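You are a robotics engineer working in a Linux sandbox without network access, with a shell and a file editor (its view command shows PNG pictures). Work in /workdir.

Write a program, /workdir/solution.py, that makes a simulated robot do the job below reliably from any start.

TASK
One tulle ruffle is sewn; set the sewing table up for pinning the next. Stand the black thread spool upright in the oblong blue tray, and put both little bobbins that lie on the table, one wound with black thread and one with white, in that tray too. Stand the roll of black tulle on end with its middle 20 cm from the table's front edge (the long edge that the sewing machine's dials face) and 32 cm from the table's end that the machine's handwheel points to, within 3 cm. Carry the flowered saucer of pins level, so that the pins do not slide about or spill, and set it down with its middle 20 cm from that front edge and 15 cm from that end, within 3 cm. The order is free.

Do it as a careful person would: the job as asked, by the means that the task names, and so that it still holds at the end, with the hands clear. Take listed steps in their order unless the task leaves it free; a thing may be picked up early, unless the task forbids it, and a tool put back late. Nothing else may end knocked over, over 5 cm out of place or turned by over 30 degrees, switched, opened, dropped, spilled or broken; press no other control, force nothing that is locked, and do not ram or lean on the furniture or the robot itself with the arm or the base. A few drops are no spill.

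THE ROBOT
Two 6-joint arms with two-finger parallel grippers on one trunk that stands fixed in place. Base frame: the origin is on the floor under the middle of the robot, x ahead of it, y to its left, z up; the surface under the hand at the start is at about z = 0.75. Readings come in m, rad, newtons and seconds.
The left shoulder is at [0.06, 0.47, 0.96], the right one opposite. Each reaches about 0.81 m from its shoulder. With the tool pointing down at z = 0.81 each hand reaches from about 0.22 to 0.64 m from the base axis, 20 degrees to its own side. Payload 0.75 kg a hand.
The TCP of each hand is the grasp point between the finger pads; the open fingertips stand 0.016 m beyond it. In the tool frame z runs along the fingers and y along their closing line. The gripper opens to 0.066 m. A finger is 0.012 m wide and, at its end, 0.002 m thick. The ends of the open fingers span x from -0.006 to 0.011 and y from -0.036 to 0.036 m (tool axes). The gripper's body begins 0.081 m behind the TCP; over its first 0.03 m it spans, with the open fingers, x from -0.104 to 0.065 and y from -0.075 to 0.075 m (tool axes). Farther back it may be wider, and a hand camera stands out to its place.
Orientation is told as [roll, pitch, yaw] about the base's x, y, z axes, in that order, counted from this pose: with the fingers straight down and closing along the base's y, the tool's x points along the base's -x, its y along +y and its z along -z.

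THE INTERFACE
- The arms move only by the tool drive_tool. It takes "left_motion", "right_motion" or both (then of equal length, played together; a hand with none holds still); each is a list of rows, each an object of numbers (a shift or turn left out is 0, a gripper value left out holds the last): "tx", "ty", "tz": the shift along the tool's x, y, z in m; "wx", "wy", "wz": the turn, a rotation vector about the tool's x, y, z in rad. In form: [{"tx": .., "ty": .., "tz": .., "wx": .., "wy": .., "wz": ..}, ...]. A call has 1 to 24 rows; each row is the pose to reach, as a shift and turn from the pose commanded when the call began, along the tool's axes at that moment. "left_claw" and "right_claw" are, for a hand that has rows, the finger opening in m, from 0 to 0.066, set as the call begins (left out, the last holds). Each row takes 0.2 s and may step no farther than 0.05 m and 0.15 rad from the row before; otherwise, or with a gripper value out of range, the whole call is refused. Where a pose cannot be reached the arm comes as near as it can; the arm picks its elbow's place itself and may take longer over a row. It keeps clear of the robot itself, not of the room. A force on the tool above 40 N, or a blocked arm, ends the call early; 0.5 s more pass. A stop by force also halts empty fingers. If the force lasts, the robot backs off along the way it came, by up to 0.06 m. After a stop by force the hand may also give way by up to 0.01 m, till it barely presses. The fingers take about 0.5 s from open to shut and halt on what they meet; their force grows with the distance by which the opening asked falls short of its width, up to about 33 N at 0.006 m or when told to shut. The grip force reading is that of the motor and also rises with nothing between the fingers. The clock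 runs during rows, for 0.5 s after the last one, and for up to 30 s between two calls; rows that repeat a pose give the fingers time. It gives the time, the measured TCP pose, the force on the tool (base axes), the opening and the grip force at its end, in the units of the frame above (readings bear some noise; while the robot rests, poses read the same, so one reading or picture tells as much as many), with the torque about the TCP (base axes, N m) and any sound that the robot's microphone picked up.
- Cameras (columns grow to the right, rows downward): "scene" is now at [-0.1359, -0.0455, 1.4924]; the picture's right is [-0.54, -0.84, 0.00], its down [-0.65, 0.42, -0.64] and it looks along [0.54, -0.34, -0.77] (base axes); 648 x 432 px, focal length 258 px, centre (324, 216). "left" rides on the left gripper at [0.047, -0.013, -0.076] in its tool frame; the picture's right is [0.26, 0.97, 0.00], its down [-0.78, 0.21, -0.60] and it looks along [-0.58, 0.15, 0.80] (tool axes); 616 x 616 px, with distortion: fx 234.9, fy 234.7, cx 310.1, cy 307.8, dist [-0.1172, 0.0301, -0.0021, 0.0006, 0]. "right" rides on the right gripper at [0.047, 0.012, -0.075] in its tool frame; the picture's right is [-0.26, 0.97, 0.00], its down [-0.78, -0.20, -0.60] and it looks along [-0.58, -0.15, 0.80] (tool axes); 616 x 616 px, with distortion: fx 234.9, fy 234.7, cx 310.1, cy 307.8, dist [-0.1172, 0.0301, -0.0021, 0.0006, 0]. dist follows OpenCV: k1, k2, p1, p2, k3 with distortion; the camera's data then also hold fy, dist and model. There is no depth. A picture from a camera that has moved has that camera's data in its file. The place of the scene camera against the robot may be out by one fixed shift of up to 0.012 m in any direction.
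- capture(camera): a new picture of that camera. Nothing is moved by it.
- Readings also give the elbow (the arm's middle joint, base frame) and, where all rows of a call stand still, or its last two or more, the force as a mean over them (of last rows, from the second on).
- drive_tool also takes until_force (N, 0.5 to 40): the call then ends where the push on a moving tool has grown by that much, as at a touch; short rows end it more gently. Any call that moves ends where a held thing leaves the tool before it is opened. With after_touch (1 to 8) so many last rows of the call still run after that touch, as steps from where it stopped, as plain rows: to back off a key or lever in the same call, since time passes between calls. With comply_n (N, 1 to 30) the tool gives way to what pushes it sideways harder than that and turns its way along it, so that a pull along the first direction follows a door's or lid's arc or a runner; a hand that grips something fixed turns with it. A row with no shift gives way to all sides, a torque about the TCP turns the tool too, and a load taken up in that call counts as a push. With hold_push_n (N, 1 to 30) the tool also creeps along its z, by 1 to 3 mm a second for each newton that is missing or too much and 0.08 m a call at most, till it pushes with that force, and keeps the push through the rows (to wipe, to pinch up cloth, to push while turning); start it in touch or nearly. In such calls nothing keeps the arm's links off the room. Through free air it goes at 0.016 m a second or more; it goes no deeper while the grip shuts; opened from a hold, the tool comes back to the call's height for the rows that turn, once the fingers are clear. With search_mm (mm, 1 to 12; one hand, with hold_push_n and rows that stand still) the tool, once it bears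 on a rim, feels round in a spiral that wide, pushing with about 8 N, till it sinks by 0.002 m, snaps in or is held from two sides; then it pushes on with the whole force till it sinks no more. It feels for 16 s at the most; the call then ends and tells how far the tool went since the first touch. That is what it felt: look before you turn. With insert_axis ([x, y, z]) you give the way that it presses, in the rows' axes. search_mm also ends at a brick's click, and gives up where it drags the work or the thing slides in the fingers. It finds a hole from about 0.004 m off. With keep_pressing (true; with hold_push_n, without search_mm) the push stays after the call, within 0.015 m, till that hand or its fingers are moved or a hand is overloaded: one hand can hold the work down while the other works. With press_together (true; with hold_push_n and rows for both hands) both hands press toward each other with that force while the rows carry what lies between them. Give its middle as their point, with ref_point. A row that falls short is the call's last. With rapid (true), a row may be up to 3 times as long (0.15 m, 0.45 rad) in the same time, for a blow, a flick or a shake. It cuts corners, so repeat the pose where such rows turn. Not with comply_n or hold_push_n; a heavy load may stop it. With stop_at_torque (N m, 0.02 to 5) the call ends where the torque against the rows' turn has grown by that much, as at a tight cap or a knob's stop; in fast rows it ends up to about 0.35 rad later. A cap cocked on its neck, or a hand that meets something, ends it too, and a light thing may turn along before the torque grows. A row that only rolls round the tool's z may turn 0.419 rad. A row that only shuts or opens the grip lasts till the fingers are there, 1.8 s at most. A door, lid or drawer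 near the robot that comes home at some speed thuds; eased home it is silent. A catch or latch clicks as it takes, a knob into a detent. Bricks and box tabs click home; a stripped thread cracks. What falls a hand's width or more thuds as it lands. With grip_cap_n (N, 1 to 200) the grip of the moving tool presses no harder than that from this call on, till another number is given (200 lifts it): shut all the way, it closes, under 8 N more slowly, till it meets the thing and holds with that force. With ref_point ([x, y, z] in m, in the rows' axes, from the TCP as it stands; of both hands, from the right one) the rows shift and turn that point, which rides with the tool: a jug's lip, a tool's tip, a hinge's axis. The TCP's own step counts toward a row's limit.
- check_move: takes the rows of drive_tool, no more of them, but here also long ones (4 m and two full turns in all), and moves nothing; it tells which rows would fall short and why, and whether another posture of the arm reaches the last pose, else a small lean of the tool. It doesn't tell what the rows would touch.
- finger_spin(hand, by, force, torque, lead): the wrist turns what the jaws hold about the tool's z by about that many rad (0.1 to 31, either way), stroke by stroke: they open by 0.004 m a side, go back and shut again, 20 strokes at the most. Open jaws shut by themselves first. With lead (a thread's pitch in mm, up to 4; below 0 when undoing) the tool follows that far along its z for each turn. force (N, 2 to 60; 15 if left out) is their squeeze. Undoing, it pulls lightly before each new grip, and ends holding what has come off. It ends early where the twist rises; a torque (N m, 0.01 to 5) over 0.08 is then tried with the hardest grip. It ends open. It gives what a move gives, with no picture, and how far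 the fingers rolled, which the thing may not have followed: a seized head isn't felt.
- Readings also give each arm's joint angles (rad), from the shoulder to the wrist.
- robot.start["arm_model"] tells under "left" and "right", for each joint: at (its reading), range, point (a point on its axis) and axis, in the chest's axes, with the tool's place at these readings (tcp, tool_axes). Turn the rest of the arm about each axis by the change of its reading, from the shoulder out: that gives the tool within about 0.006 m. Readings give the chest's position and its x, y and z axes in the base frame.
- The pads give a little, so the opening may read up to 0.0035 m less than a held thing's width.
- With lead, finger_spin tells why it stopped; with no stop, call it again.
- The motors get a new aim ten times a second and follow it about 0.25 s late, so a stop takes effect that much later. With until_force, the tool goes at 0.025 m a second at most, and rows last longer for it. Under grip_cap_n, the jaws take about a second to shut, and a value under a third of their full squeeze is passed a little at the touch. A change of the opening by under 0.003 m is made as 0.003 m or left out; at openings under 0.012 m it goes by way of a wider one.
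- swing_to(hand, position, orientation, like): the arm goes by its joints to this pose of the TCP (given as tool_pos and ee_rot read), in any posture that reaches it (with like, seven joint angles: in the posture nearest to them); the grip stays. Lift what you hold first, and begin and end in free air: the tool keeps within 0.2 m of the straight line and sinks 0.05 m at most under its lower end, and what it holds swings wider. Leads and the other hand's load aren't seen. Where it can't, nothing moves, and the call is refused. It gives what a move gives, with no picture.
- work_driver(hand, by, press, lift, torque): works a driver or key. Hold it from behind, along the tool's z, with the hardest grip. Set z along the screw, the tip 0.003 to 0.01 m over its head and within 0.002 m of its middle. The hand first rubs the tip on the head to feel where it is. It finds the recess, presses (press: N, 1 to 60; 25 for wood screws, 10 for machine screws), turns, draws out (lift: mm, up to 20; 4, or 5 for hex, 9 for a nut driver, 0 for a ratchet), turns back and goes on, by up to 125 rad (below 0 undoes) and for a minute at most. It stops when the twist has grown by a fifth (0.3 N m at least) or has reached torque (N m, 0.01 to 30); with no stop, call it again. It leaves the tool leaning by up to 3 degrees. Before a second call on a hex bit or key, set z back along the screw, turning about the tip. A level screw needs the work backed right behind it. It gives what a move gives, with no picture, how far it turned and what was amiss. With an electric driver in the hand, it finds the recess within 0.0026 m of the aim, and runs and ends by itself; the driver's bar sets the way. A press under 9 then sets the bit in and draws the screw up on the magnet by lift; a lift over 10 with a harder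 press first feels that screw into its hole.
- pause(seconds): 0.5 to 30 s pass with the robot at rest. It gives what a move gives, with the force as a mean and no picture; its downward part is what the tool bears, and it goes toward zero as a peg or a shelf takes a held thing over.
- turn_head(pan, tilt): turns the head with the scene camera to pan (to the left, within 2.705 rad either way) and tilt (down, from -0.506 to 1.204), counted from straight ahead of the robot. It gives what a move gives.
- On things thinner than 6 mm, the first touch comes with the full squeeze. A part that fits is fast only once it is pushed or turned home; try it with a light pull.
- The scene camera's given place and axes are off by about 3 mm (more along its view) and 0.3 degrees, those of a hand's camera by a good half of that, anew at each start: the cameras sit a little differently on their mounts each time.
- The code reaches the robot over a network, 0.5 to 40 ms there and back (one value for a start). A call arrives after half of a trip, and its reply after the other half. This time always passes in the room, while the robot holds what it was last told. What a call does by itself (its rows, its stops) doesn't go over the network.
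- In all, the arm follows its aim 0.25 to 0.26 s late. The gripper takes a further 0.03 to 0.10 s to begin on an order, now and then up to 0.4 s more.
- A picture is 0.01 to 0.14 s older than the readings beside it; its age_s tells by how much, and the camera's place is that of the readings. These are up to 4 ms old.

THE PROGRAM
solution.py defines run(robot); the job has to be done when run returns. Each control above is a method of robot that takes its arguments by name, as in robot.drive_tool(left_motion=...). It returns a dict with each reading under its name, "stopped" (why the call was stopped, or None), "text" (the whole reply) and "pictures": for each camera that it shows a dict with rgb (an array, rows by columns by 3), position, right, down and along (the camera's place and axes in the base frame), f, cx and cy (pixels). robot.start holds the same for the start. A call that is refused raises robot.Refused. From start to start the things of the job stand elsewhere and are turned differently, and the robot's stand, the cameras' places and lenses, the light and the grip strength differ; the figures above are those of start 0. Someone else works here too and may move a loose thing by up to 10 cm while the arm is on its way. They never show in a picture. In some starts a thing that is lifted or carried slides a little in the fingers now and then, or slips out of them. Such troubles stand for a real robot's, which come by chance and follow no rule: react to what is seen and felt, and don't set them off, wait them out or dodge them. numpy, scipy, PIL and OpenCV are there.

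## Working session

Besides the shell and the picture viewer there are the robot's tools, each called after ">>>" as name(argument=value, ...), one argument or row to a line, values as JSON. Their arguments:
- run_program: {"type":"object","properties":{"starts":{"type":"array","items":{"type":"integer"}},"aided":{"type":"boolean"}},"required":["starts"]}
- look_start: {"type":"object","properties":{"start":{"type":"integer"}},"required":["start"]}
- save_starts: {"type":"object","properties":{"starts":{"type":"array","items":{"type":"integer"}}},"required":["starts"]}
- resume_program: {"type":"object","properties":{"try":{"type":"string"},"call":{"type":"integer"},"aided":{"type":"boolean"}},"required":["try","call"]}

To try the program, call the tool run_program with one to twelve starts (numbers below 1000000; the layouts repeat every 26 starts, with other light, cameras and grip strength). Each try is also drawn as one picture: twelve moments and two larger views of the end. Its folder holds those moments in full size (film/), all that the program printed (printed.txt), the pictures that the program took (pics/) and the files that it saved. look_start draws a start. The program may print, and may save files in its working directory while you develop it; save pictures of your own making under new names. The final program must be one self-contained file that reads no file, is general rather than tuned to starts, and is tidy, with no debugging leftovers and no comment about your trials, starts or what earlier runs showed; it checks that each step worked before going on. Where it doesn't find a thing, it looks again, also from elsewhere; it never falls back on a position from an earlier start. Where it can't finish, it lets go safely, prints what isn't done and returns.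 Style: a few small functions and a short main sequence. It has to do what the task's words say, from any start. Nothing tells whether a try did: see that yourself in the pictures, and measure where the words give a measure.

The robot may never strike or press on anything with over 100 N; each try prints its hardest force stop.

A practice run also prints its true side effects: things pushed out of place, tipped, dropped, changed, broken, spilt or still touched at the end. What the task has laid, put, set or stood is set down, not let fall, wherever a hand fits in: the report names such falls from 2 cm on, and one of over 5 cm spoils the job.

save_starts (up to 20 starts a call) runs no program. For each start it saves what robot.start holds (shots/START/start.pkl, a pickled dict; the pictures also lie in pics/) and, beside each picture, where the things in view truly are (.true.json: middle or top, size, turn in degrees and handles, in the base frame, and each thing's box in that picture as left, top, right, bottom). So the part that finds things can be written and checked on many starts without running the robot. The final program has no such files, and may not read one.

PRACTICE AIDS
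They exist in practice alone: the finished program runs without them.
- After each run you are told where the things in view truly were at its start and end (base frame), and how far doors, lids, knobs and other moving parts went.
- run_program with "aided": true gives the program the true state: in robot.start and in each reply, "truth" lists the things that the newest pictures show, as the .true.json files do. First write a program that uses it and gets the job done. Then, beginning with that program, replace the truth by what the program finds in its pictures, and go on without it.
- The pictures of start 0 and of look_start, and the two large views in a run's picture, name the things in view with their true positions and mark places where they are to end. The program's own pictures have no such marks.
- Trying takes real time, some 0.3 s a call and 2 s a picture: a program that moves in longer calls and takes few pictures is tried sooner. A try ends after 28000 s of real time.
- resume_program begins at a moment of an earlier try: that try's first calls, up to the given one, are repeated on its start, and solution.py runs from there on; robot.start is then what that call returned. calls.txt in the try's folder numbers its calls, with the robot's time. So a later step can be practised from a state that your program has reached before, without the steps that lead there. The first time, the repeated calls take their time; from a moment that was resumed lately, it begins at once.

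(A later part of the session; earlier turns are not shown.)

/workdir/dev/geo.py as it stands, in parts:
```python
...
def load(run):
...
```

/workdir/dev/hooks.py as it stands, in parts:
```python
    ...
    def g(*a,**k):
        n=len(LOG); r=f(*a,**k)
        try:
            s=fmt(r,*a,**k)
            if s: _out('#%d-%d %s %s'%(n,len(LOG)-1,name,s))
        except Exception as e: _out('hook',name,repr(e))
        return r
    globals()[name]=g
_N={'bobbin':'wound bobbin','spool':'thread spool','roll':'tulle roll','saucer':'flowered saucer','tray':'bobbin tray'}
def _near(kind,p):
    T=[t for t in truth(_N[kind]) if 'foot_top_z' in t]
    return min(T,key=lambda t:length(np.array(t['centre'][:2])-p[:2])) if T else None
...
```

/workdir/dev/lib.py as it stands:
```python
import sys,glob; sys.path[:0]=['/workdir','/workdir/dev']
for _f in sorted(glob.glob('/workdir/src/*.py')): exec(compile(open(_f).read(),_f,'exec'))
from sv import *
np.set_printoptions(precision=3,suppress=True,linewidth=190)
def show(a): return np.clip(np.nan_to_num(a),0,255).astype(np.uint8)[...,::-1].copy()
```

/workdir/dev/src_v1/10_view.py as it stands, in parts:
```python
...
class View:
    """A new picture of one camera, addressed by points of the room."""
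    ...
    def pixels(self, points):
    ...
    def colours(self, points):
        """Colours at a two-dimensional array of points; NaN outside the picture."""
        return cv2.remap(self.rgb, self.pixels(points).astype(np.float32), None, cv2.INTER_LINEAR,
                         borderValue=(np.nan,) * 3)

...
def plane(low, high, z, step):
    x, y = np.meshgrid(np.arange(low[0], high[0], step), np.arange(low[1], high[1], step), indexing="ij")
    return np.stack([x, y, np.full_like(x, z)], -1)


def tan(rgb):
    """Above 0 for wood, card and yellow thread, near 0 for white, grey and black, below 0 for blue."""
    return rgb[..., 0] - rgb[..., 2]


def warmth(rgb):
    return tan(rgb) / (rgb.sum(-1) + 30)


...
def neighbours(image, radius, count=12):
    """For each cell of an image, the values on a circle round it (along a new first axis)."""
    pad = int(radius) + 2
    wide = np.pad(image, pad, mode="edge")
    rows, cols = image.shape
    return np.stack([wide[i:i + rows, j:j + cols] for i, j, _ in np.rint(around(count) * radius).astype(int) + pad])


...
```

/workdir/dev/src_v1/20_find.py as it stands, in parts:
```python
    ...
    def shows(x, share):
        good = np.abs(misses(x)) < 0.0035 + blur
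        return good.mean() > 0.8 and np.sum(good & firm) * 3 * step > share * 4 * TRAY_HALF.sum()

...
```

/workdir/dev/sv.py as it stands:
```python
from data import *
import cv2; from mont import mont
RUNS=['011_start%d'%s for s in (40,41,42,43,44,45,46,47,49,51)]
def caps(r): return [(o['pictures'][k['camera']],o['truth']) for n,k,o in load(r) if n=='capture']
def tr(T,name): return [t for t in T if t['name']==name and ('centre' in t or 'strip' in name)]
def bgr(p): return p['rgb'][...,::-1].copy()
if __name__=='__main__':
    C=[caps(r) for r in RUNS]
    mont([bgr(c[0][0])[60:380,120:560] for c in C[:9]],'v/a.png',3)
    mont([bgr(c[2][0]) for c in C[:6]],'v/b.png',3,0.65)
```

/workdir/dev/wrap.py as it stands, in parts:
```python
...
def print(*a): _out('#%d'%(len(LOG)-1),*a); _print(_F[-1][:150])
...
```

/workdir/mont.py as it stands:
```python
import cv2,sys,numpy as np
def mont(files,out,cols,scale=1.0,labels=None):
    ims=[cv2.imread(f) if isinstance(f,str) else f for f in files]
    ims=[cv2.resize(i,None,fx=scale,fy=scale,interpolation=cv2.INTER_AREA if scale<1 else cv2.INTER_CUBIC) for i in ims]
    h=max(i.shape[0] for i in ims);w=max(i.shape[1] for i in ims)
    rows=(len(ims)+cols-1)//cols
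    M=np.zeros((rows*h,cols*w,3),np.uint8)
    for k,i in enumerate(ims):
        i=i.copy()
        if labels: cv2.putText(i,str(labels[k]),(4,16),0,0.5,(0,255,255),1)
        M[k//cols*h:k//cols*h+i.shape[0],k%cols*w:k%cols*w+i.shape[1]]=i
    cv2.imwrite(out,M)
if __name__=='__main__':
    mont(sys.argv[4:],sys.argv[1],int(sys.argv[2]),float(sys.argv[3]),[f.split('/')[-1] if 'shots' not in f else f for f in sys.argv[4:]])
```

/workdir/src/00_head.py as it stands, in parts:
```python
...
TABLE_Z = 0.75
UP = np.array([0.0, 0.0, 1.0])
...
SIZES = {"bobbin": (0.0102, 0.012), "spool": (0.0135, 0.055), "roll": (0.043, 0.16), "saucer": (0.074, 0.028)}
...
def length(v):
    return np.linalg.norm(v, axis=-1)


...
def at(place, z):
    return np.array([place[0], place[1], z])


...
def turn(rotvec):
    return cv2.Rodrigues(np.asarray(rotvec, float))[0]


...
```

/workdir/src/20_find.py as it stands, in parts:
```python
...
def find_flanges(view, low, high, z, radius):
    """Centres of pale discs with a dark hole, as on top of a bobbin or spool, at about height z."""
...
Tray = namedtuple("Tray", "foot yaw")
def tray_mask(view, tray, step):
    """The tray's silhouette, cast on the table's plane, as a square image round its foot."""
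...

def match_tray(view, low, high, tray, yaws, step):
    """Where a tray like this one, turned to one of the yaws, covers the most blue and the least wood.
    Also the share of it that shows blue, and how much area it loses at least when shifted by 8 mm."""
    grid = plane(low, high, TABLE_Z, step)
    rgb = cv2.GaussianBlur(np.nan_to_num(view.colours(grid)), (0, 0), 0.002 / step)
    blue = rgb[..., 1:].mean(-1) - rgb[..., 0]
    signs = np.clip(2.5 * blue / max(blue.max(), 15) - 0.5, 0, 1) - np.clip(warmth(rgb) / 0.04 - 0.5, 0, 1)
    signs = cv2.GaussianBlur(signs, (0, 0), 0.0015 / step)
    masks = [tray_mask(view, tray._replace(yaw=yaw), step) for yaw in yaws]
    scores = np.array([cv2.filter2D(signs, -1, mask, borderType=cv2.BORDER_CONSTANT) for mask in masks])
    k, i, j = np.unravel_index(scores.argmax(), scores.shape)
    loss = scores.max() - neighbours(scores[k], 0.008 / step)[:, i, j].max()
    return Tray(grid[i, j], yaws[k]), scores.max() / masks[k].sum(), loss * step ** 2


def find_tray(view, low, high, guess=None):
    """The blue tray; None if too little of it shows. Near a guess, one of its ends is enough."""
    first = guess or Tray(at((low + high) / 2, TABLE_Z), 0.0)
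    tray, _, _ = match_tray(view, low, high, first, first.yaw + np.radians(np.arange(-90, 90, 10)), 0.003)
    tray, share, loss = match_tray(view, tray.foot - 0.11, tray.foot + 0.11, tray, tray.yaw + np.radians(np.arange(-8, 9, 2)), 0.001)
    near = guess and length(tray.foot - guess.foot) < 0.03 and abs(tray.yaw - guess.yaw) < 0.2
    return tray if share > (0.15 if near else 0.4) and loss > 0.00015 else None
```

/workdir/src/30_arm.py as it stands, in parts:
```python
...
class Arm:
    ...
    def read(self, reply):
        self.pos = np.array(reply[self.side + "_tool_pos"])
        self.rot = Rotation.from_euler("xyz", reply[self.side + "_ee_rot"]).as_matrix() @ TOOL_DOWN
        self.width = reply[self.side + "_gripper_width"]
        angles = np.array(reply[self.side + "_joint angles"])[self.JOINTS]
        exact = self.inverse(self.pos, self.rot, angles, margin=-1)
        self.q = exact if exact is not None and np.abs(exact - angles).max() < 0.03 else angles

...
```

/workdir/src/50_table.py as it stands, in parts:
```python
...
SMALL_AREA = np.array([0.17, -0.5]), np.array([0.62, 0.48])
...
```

View /workdir/v/a.png

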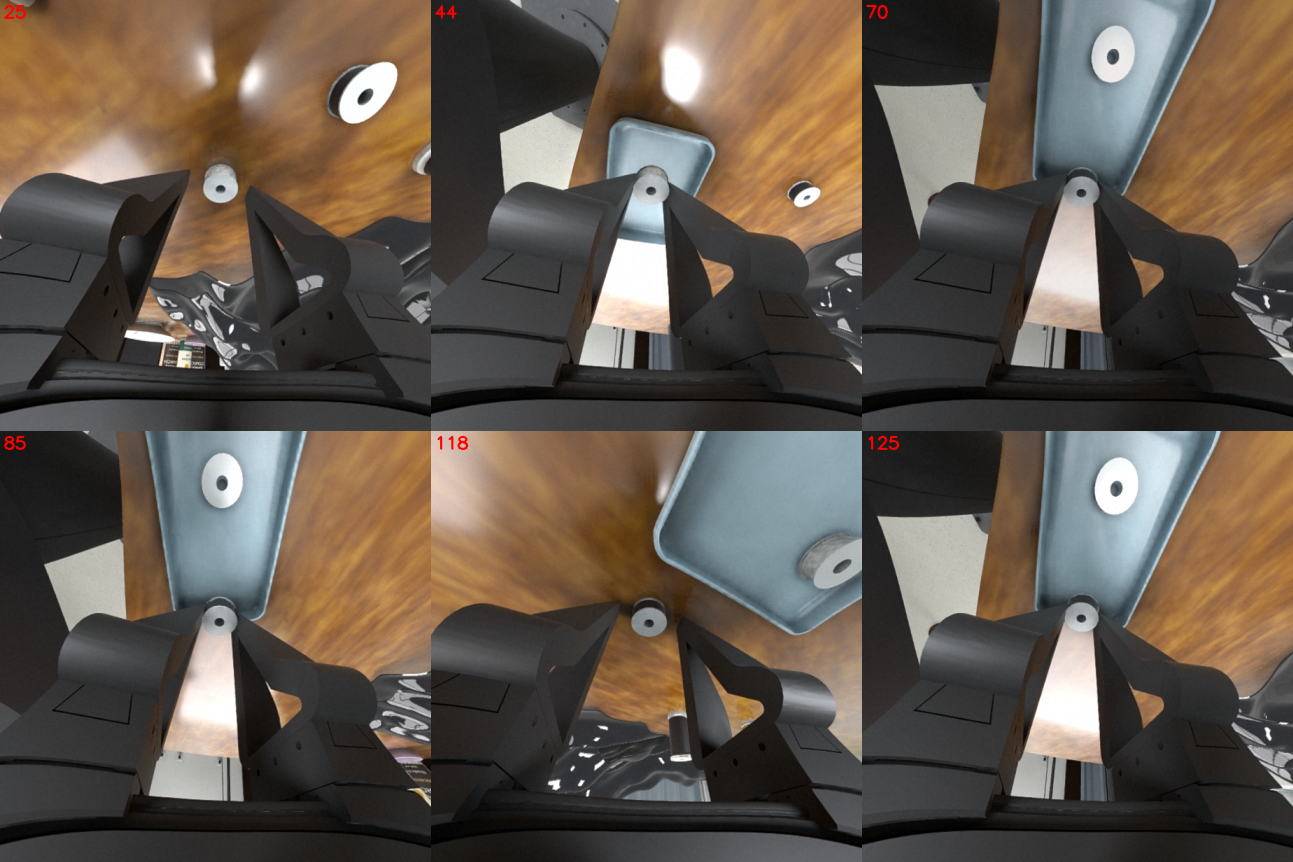

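```bash
cd /workdir && cat > dev/t19.py <<'EOF'
from lib import *
import os
rng=np.random.default_rng(0)
for run in sys.argv[1:]:
    L=load(run); n_=0
    for i,(n,k,o) in enumerate(L[:200]):
        if n!='capture' or k['camera']=='scene' or not o.get('truth'): continue
        s=k['camera']; p=np.array(o[s+'_tool_pos']); T=tr(o['truth'],'bobbin tray')
        if not T or length(p[:2]-T[0]['centre'][:2])>0.06 or p[2]>0.86 or o[s+'_gripper_width']>0.028: continue
        v=View(o['pictures'][s]); g=Tray(at(T[0]['centre'],.75),np.radians(T[0]['yaw'])); reach=0.06+v.pos[2]-.75
        low,high=np.maximum(p[:2]-reach,SMALL_AREA[0]),np.minimum(p[:2]+reach,SMALL_AREA[1])
        t,_,_=match_tray(v,low,high,g,g.yaw+np.radians(np.arange(-90,90,10)),0.003)
        t,share,loss=match_tray(v,t.foot-.11,t.foot+.11,t,t.yaw+np.radians(np.arange(-8,9,2)),0.001)
        F=find_flanges(v,p-.03,p+.03,p[2]-.005,.0102); B=[b for b in tr(o['truth'],'wound bobbin') if length(np.array(b['centre'])-p)<.03]
        eb=(F[0]-B[0]['centre'])[:2] if F and B else np.full(2,np.nan)
        print(run[4:],i,'e',((t.foot-g.foot)[:2]*1e3).round(),'rel',(((t.foot-g.foot)[:2]-eb)@turn(UP*g.yaw)[:2,:2]*1e3).round(),'yaw %.0f share %.2f loss %.0f'%(np.degrees(t.yaw-g.yaw),share,loss*1e6))
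EOF
python3 dev/t19.py 017_start53 017_start54 017_start56 017_start57 017_start59 014_start45
```

```text
start53 44 e [ 0. -8.] rel [ 1. -4.] yaw 2 share 0.52 loss 503
start53 70 e [-5. -1.] rel [-2.  4.] yaw 2 share 0.59 loss 81
start53 75 e [-6.  1.] rel [-2.  7.] yaw 2 share 0.61 loss 59
start53 81 e [-6.  1.] rel [-2.  7.] yaw 2 share 0.60 loss 58
start53 85 e [-4. -3.] rel [-1.  1.] yaw 2 share 0.62 loss 116
start53 125 e [-6.  1.] rel [-2.  7.] yaw 2 share 0.58 loss 70
start53 130 e [-3. -7.] rel [-2. -2.] yaw 2 share 0.64 loss 148
start53 136 e [-3. -7.] rel [-1. -2.] yaw 4 share 0.63 loss 92
start53 140 e [-4. -6.] rel [-2. -0.] yaw 2 share 0.64 loss 141
start53 168 e [-5. -1.] rel [-1.  4.] yaw 2 share 0.61 loss 76
start53 172 e [-6.  1.] rel [-2.  7.] yaw 2 share 0.61 loss 73
start53 178 e [-4. -3.] rel [-2.  3.] yaw 2 share 0.61 loss 107
start53 182 e [-4. -3.] rel [-1.  2.] yaw 2 share 0.62 loss 142
start54 29 e [ 0. -5.] rel [-5. -3.] yaw -8 share 0.46 loss 461
start54 55 e [-3.  0.] rel [3. 1.] yaw 0 share 0.53 loss 653
start54 82 e [-3. -5.] rel [nan nan] yaw 2 share 0.47 loss 373
start56 33 e [12.  2.] rel [12.  5.] yaw 26 share 0.30 loss 163
start56 39 e [4. 1.] rel [nan nan] yaw -4 share 0.69 loss 189
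start56 78 e [-1.  3.] rel [-0.  0.] yaw 0 share 0.71 loss 173
start56 110 e [ 6. -3.] rel [nan nan] yaw -6 share 0.31 loss 673
start56 114 e [5. 1.] rel [nan nan] yaw -4 share 0.53 loss 559
start57 30 e [0. 1.] rel [ 0. -1.] yaw 2 share 0.70 loss 193
start57 57 e [ 1. -1.] rel [ 2. -2.] yaw 2 share 0.44 loss 543
start57 81 e [2. 0.] rel [nan nan] yaw 0 share 0.37 loss 601
start59 32 e [1. 2.] rel [ 7. -2.] yaw -16 share 0.39 loss 400
start59 36 e [-1. 10.] rel [-2. -4.] yaw -2 share 0.73 loss 62
start59 40 e [ 0. 11.] rel [-1. -2.] yaw -2 share 0.76 loss 68
start59 44 e [-1. 10.] rel [-2. -6.] yaw -2 share 0.73 loss 45
start59 73 e [3. 8.] rel [ 2. -0.] yaw -4 share 0.43 loss 336
start59 102 e [-0. 10.] rel [-2. -2.] yaw -2 share 0.71 loss 131
start59 106 e [0. 9.] rel [-2. -2.] yaw -2 share 0.72 loss 75
start59 110 e [-0.  9.] rel [nan nan] yaw -2 share 0.71 loss 234
start59 133 e [-1.  9.] rel [nan nan] yaw -2 share 0.40 loss 365
start45 34 e [-1. -1.] rel [1. 4.] yaw 2 share 0.88 loss 1032
start45 38 e [-1. -2.] rel [-0.  3.] yaw 0 share 0.79 loss 787
start45 42 e [-1. -2.] rel [-0.  3.] yaw 0 share 0.75 loss 683
start45 48 e [-1. -2.] rel [0. 3.] yaw 0 share 0.80 loss 905
start45 80 e [5. 3.] rel [1. 7.] yaw 0 share 0.37 loss 443
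start45 85 e [ 1. -2.] rel [0. 3.] yaw 2 share 0.76 loss 773
start45 140 e [-1. -0.] rel [2. 3.] yaw 4 share 0.66 loss 507
start45 166 e [2. 7.] rel [nan nan] yaw 0 share 0.52 loss 505
```

```bash
cd /workdir && cat > dev/t20.py <<'EOF'
from lib import *
from mont import mont
ims=[]
for run,i in (('017_start56',33),('017_start59',32),('017_start54',29),('017_start53',75),('017_start56',110),('017_start59',44)):
    L=load(run); n,k,o=L[i]; s=k['camera']; p=np.array(o[s+'_tool_pos']); T=tr(o['truth'],'bobbin tray')
    v=View(o['pictures'][s]); g=Tray(at(T[0]['centre'],.75),np.radians(T[0]['yaw']))
    grid=plane(g.foot-.11,g.foot+.11,TABLE_Z,.001); step=.001
    rgb = cv2.GaussianBlur(np.nan_to_num(v.colours(grid)), (0, 0), 0.002 / step)
    blue = rgb[..., 1:].mean(-1) - rgb[..., 0]
    signs = np.clip(2.5 * blue / max(blue.max(), 15) - 0.5, 0, 1) - np.clip(warmth(rgb) / 0.04 - 0.5, 0, 1)
    a=show(v.colours(grid)); m=tray_mask(v,g,step); M=np.zeros((221,221),np.uint8); h=len(m)//2; M[110-h:111+h,110-h:111+h]=m
    c=cv2.findContours(M,0,1)[0]; b=show(np.dstack([signs*127+127]*3))
    for im in (a,b): cv2.drawContours(im,c,-1,(0,255,0),1); ims.append(cv2.resize(im,None,fx=1.5,fy=1.5))
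mont(ims,'v/a.png',4,1.0)
EOF
python3 dev/t20.py
```

```text
(no output)
```

View /workdir/v/a.png

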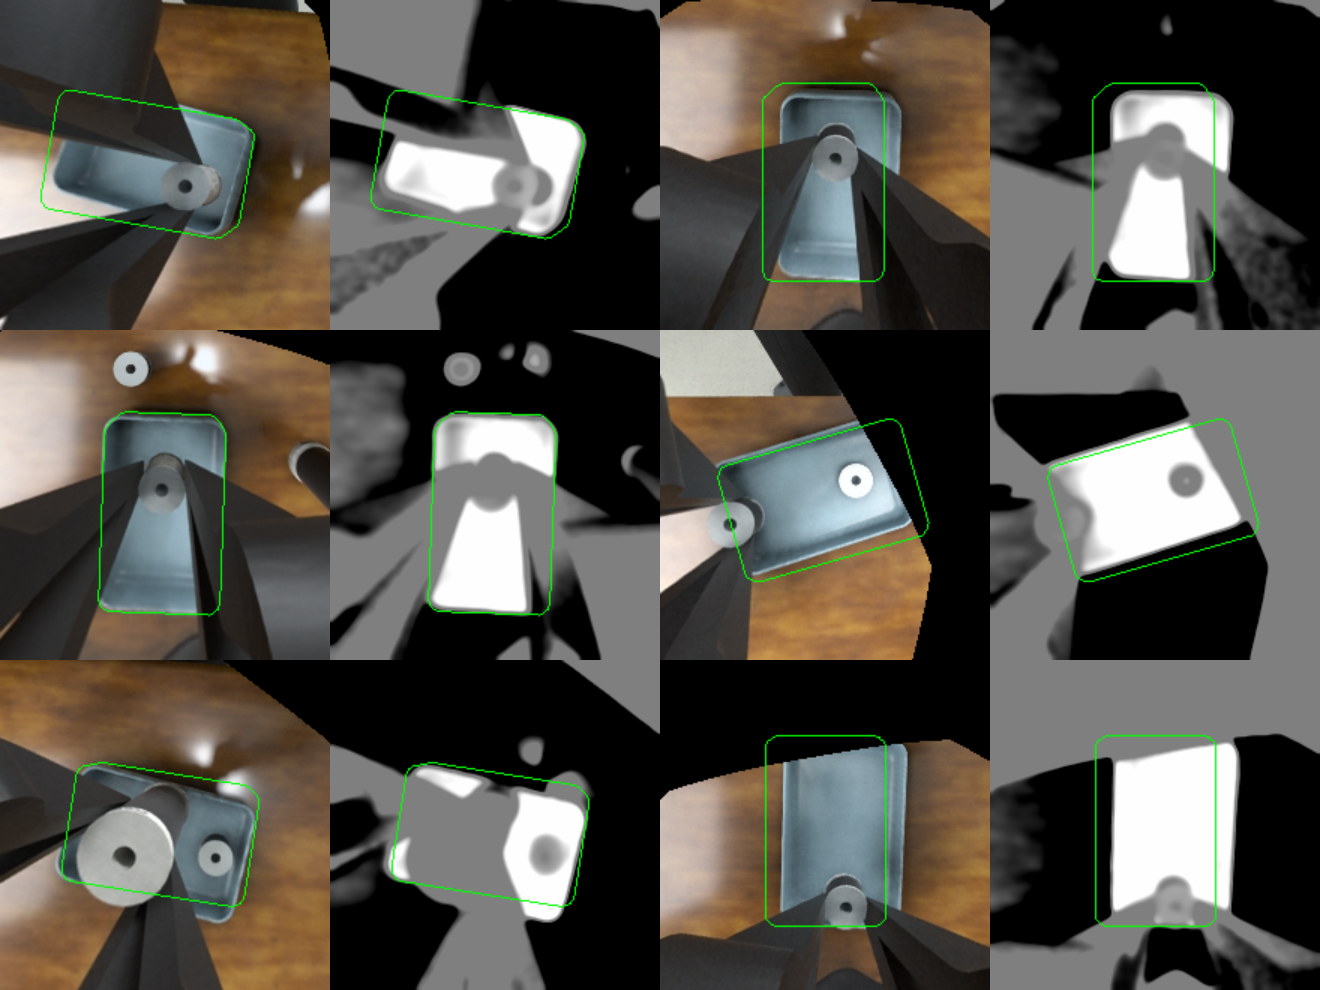

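```bash
cd /workdir && python3 - <<'EOF'
def sub(path, old, new):
    s=open(path).read()
    assert s.count(old)==1, (path, s.count(old), old)
    open(path,'w').write(s.replace(old,new))
s=open('src/20_find.py').read()
a=s.index('def match_tray')
s=s[:a]+'''def match_tray(view, low, high, tray, yaws, step):
    """Where a tray like this one, turned to one of the yaws, covers the most blue and the least wood; in doubt, near
    this one. Also the share of it that shows blue, and how much area it loses at least when shifted by 8 mm."""
    grid = plane(low, high, TABLE_Z, step)
    rgb = cv2.GaussianBlur(np.nan_to_num(view.colours(grid)), (0, 0), 0.0015 / step)
    blue = rgb[..., 1:].mean(-1) - rgb[..., 0]
    signs = np.clip(2.5 * blue / max(blue.max(), 15) - 0.5, 0, 1) - np.clip(tan(rgb) / 15 - 1, 0, 1)
    signs = cv2.GaussianBlur(signs, (0, 0), 0.0015 / step) * step ** 2
    masks = [tray_mask(view, tray._replace(yaw=yaw), step) for yaw in yaws]
    areas = np.array([cv2.filter2D(signs, -1, mask, borderType=cv2.BORDER_CONSTANT) for mask in masks])
    doubt = 0.002 * length(grid - tray.foot) + 0.0002 * np.abs(yaws - tray.yaw)[:, None, None]
    k, i, j = np.unravel_index((areas - doubt).argmax(), areas.shape)
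    loss = areas[k, i, j] - neighbours(areas[k], 0.008 / step)[:, i, j].max()
    return Tray(grid[i, j], yaws[k]), areas[k, i, j] / masks[k].sum() / step ** 2, loss


def find_tray(view, low, high, guess=None):
    """The blue tray; None if too little of it shows. Near a guess, one of its ends is enough."""
    first = guess or Tray(at((low + high) / 2, TABLE_Z), 0.0)
    rough, _, _ = match_tray(view, low, high, first, first.yaw + np.radians(np.arange(-90, 90, 10)), 0.003)
    near = guess and length(rough.foot - guess.foot) < 0.03 and abs(rough.yaw - guess.yaw) < 0.2
    tray, share, loss = match_tray(view, rough.foot - 0.11, rough.foot + 0.11, guess if near else rough,
                                   rough.yaw + np.radians(np.arange(-8, 9, 2)), 0.001)
    good = share > 0.15 and loss > 0.00004 if near else share > 0.4 and loss > 0.00015
    return tray if good else None
'''
open('src/20_find.py','w').write(s)
s=open('dev/t19.py').read()
s=s.replace("t,_,_=match_tray(v,low,high,g,g.yaw","G=Tray(g.foot+at(rng.normal(size=2)*.006,0),g.yaw+rng.normal()*.04); t,_,_=match_tray(v,low,high,G,G.yaw").replace("t.foot+.11,t,t.yaw","t.foot+.11,G,t.yaw")
open('dev/t19.py','w').write(s)
EOF
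python3 dev/t19.py 017_start53 017_start54 017_start56 017_start57 017_start59 014_start45
```

```text
start53 44 e [-1. -8.] rel [-0. -4.] yaw 1 share 0.53 loss 484
start53 70 e [-6. -2.] rel [-3.  3.] yaw 3 share 0.61 loss 86
start53 75 e [-8. -1.] rel [-5.  5.] yaw 2 share 0.62 loss 76
start53 81 e [-5. -1.] rel [-2.  4.] yaw 2 share 0.62 loss 76
start53 85 e [-2. -5.] rel [ 0. -1.] yaw 1 share 0.64 loss 144
start53 125 e [-5. -3.] rel [-2.  3.] yaw 3 share 0.60 loss 75
start53 130 e [ -4. -10.] rel [-4. -4.] yaw 4 share 0.65 loss 90
start53 136 e [-6. -7.] rel [-4. -1.] yaw 3 share 0.65 loss 126
start53 140 e [-7. -5.] rel [-4.  2.] yaw 4 share 0.66 loss 112
start53 168 e [-5. -2.] rel [-2.  3.] yaw 3 share 0.63 loss 70
start53 172 e [-5. -2.] rel [-2.  4.] yaw 2 share 0.63 loss 85
start53 178 e [-5. -4.] rel [-3.  2.] yaw 1 share 0.63 loss 120
start53 182 e [-4. -4.] rel [-2.  1.] yaw 2 share 0.63 loss 154
start54 29 e [-2.  1.] rel [ 1. -1.] yaw -1 share 0.48 loss 419
start54 55 e [-4.  0.] rel [3. 2.] yaw -1 share 0.58 loss 663
start54 82 e [-3. -7.] rel [nan nan] yaw 2 share 0.47 loss 383
start56 33 e [-6.  4.] rel [-6.  4.] yaw -5 share 0.39 loss 258
start56 39 e [ 5. -1.] rel [nan nan] yaw -4 share 0.70 loss 150
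start56 78 e [1. 4.] rel [2. 2.] yaw 1 share 0.71 loss 116
start56 110 e [ 5. -3.] rel [nan nan] yaw -6 share 0.33 loss 554
start56 114 e [6. 3.] rel [nan nan] yaw -4 share 0.55 loss 629
start57 30 e [0. 1.] rel [ 0. -1.] yaw 1 share 0.71 loss 150
start57 57 e [-1. -1.] rel [-0. -2.] yaw 1 share 0.45 loss 490
start57 81 e [2. 0.] rel [nan nan] yaw 2 share 0.40 loss 654
start59 32 e [ 1. 13.] rel [-4. -2.] yaw 0 share 0.43 loss 367
start59 36 e [ 0. 13.] rel [-5. -3.] yaw -2 share 0.74 loss 58
start59 40 e [ 0. 11.] rel [-1. -2.] yaw -2 share 0.76 loss 54
start59 44 e [-0. 12.] rel [-4. -5.] yaw -3 share 0.74 loss 64
start59 73 e [ 1. 12.] rel [-2. -2.] yaw 1 share 0.47 loss 480
start59 102 e [-1. 12.] rel [-4. -3.] yaw -2 share 0.72 loss 117
start59 106 e [ 0. 10.] rel [-3. -2.] yaw -3 share 0.72 loss 63
start59 110 e [ 1. 11.] rel [nan nan] yaw -2 share 0.71 loss 191
start59 133 e [-1. 10.] rel [nan nan] yaw -3 share 0.41 loss 375
start45 34 e [ 0. -2.] rel [2. 5.] yaw 2 share 0.89 loss 973
start45 38 e [-1. -2.] rel [-0.  3.] yaw 2 share 0.81 loss 885
start45 42 e [ 0. -2.] rel [-0.  4.] yaw 1 share 0.77 loss 821
start45 48 e [ 1. -3.] rel [0. 5.] yaw 1 share 0.81 loss 953
start45 80 e [6. 3.] rel [0. 7.] yaw 0 share 0.45 loss 365
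start45 85 e [ 1. -2.] rel [0. 3.] yaw 1 share 0.77 loss 760
start45 140 e [-2. -1.] rel [4. 2.] yaw 3 share 0.68 loss 499
start45 166 e [2. 7.] rel [nan nan] yaw 0 share 0.53 loss 489
```

```bash
cd /workdir && cat > dev/mv.py <<'EOF'
# usage: mv.py run... : when did each thing truly move?
import sys; sys.path[:0]=['/workdir/dev']
from lib import *
for run in sys.argv[1:]:
    L=pickle.load(open(f'runs/{run}/log.pkl','rb')); last={}; out=[]
    for i,(n,k,o) in enumerate(L):
        if n!='capture': continue
        for t in tr(o.get('truth',[]),'bobbin tray'):
            c=np.array(t['centre'])
            if 'tray' in last and length(c-last['tray'][1])>0.0014: out.append('#%d-%d tray %s'%(last['tray'][0],i,((c-last['tray'][1])*1e3).round()))
            last['tray']=i,c
    print(run,out)
EOF
python3 dev/mv.py 017_start5{3,4,6,7,9}; sed -n 8,50p runs/017_start56/trace.txt | cut -c1-200
```

```text
017_start53 []
017_start54 []
017_start56 ['#39-51 tray [ 4. -5.  0.]']
017_start57 []
017_start59 ['#73-84 tray [ 1. -3.  0.]', '#110-120 tray [1. 5. 0.]']
#23 look l tcp[376  29 794] tray [288  56 750]e[ 4 11  0] | b[370  28 762]e[ 1 -2  0] | in 
#25 look l tcp[372  25 790] tray [288  55 750]e[ 4 10  0] | b[370  27 762]e[ 1 -3  0] | in 
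#27 look l tcp[373  26 770] tray [287  56 750]e[ 3 11  0] | b[369  26 761]e[ 0 -4 -1] | in 
#18-28 pick_up w0.0184 top[5 0 6] tcp[374  26 768]
#30-29 put_stance h-97 c2.6 pos[295  84 773]
#33 look l tcp[296  84 799] tray None |  | in 
#34-33 measure_load w0.0184 top[ 6 -1  4] e[-1 -1 -1]T5
#36 look l tcp[306  50 880] tray [292  50 750]e[8 5 0] | sK[330 185 812]e[17 -3  7] | in 
#37-36 put_stance h-97 c2.7 pos[285  13 771]
#39 look l tcp[286  11 796] tray [288  45 750]e[4 0 0] |  | in 
#40-39 measure_load w0.0184 top[ 6 -1  4] e[-2 -1 -1]T5
#41-45 lower off[ 0 -3 -1]
#51 look l tcp[310  40 882] tray [297  45 750]e[9 5 0] | sK[331 185 813]e[18 -3  8] | in b[  2 -28  13]
#52-51 plan_transfer bobbin right h38 l16 c0.9
#57 look r tcp[ 415 -194  837] tray None | b[ 426 -150  765]e[-1  2  3] | in 
#57 Setback: the bobbin is not where it was
#62 look l tcp[317  40 879] tray [297  45 750]e[9 5 0] | sK[331 185 812]e[18 -3  7] | in b[  1 -28  12]
#63-62 plan_transfer bobbin right h77 l16 c0.9
#68 look r tcp[ 425 -147  838] tray None | b[ 428 -149  764]e[1 3 2] | in 
#70 look r tcp[ 429 -148  794] tray None | b[ 427 -151  763]e[0 1 1] | in 
#72 look r tcp[ 428 -149  774] tray None | b[ 428 -151  763]e[1 1 1] | in 
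#63-73 pick_up w0.0189 top[4 0 9] tcp[ 428 -150  772]
#75-74 put_stance h77 c4.4 pos[305  77 776]
#78 look r tcp[304  77 800] tray [288  45 750]e[0 5 0] |  | in 
#79-78 measure_load w0.0189 top[3 1 9] e[-1  3  0]T1
#80-83 lower off[0 3 0]
#91 look l tcp[307  40 877] tray [297  44 750]e[9 4 0] | sK[331 184 812]e[18 -4  8] | in b[  1 -28  13] b[ 0 36 18]
#92-91 plan_transfer spool left h-23 l0 c0.0
#94 look l tcp[336 181 878] tray None | sY[370 246 811]e[10 -2  6] sK[319 192 805]e[6 4 1] | in 
#96 look l tcp[324 190 879] tray None | sK[318 191 805]e[5 3 0] | in 
#98 look l tcp[323 188 835] tray [275  43 750]e[-13   3   0] | sK[315 189 805]e[2 1 0] | in b[-2 40  9] b[  5 -23   7]
#100 look l tcp[320 187 790] tray [273  39 750]e[-15  -1   0] | sK[313 186 804]e[ 0 -2  0] | in b[-3 43 11]
#102 look l tcp[316 185 788] tray [273  38 750]e[-15  -2   0] | sK[314 185 805]e[ 1 -3  0] | in 
#104 look l tcp[320 181 790] tray [274  39 750]e[-14  -1   0] | sK[314 186 805]e[ 1 -2  0] | in b[-2 42 10]
#92-105 pick_up w0.0255 top[  8   0 -14] tcp[321 181 791]
#107-106 put_stance h-52 c1.3 pos[274  43 795]
#110 look l tcp[273  40 819] tray [294  37 750]e[ 6 -3  0] |  | in b[-3 36 18]
#111-110 measure_load w0.0255 top[  8  -3 -15] e[ 2 -2 -1]T2
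#111-110 put_stance h-50 c3.0 pos[311  38 794]
#114 look l tcp[310  35 818] tray [293  41 750]e[5 1 0] |  | in b[  0 -28  13] b[-1 37 16]
#115-114 measure_load w0.0255 top[  8  -2 -14] e[ 2 -2 -1]T3
#116-120 lower off[ 1 -1 -1]
#126 look l tcp[314  36 882] tray [297  45 750]e[9 5 0] |  | in b[ 0 36 17] b[  2 -28  13] s[10  6 59]
```

```bash
cd /workdir && cat > dev/t21.py <<'EOF'
# misses of bobbins/spools that lie under the hand
from lib import *
from mont import mont
ims=[];N=0;S=[]
for run in sys.argv[1:]:
    L=load(run)
    for i,(n,k,o) in enumerate(L[:230]):
        if n!='capture' or k['camera']=='scene' or not o.get('truth'): continue
        s=k['camera']; p=np.array(o[s+'_tool_pos']); v=None
        for kind,name in (('bobbin','wound bobbin'),('spool','thread spool')):
          for t in tr(o['truth'],name):
            c=np.array([*t['centre'][:2],t['foot_top_z'][1]])
            if length((c-p)[:2])>0.02 or p[2]>0.9: continue
            v=v or View(o['pictures'][s]); N+=1
            F=[f for f in find_flanges(v,c-.04,c+.04,TABLE_Z+SIZES[kind][1] if o[s+'_gripper_width']>.03 else c[2],SIZES[kind][0]) if length((f-c)[:2])<.02]
            if not F:
                u=v.pixels(c).astype(int); im=show(v.rgb)[max(u[1]-60,0):u[1]+60,max(u[0]-60,0):u[0]+60]; im=cv2.resize(im,(240,240),interpolation=cv2.INTER_CUBIC)
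                cv2.putText(im,'%s %d'%(run[9:],i),(3,15),0,.55,(0,255,0),1); ims.append(im); print(run,i,kind,p[2],o[s+'_gripper_width'])
print(N,len(ims))
if ims: mont(ims,'v/a.png',6,1.0)
EOF
python3 dev/t21.py 017_start5{3,4,6,7,9} 014_start45 012_start45
```

```text
017_start53 25 bobbin 0.7712 0.038
017_start53 35 bobbin 0.7925 0.038
017_start54 82 bobbin 0.8169 0.0255
017_start56 39 bobbin 0.796 0.0184
014_start45 177 bobbin 0.881 0.0658
012_start45 40 bobbin 0.8431 0.018
012_start45 44 bobbin 0.8044 0.018
191 7
```

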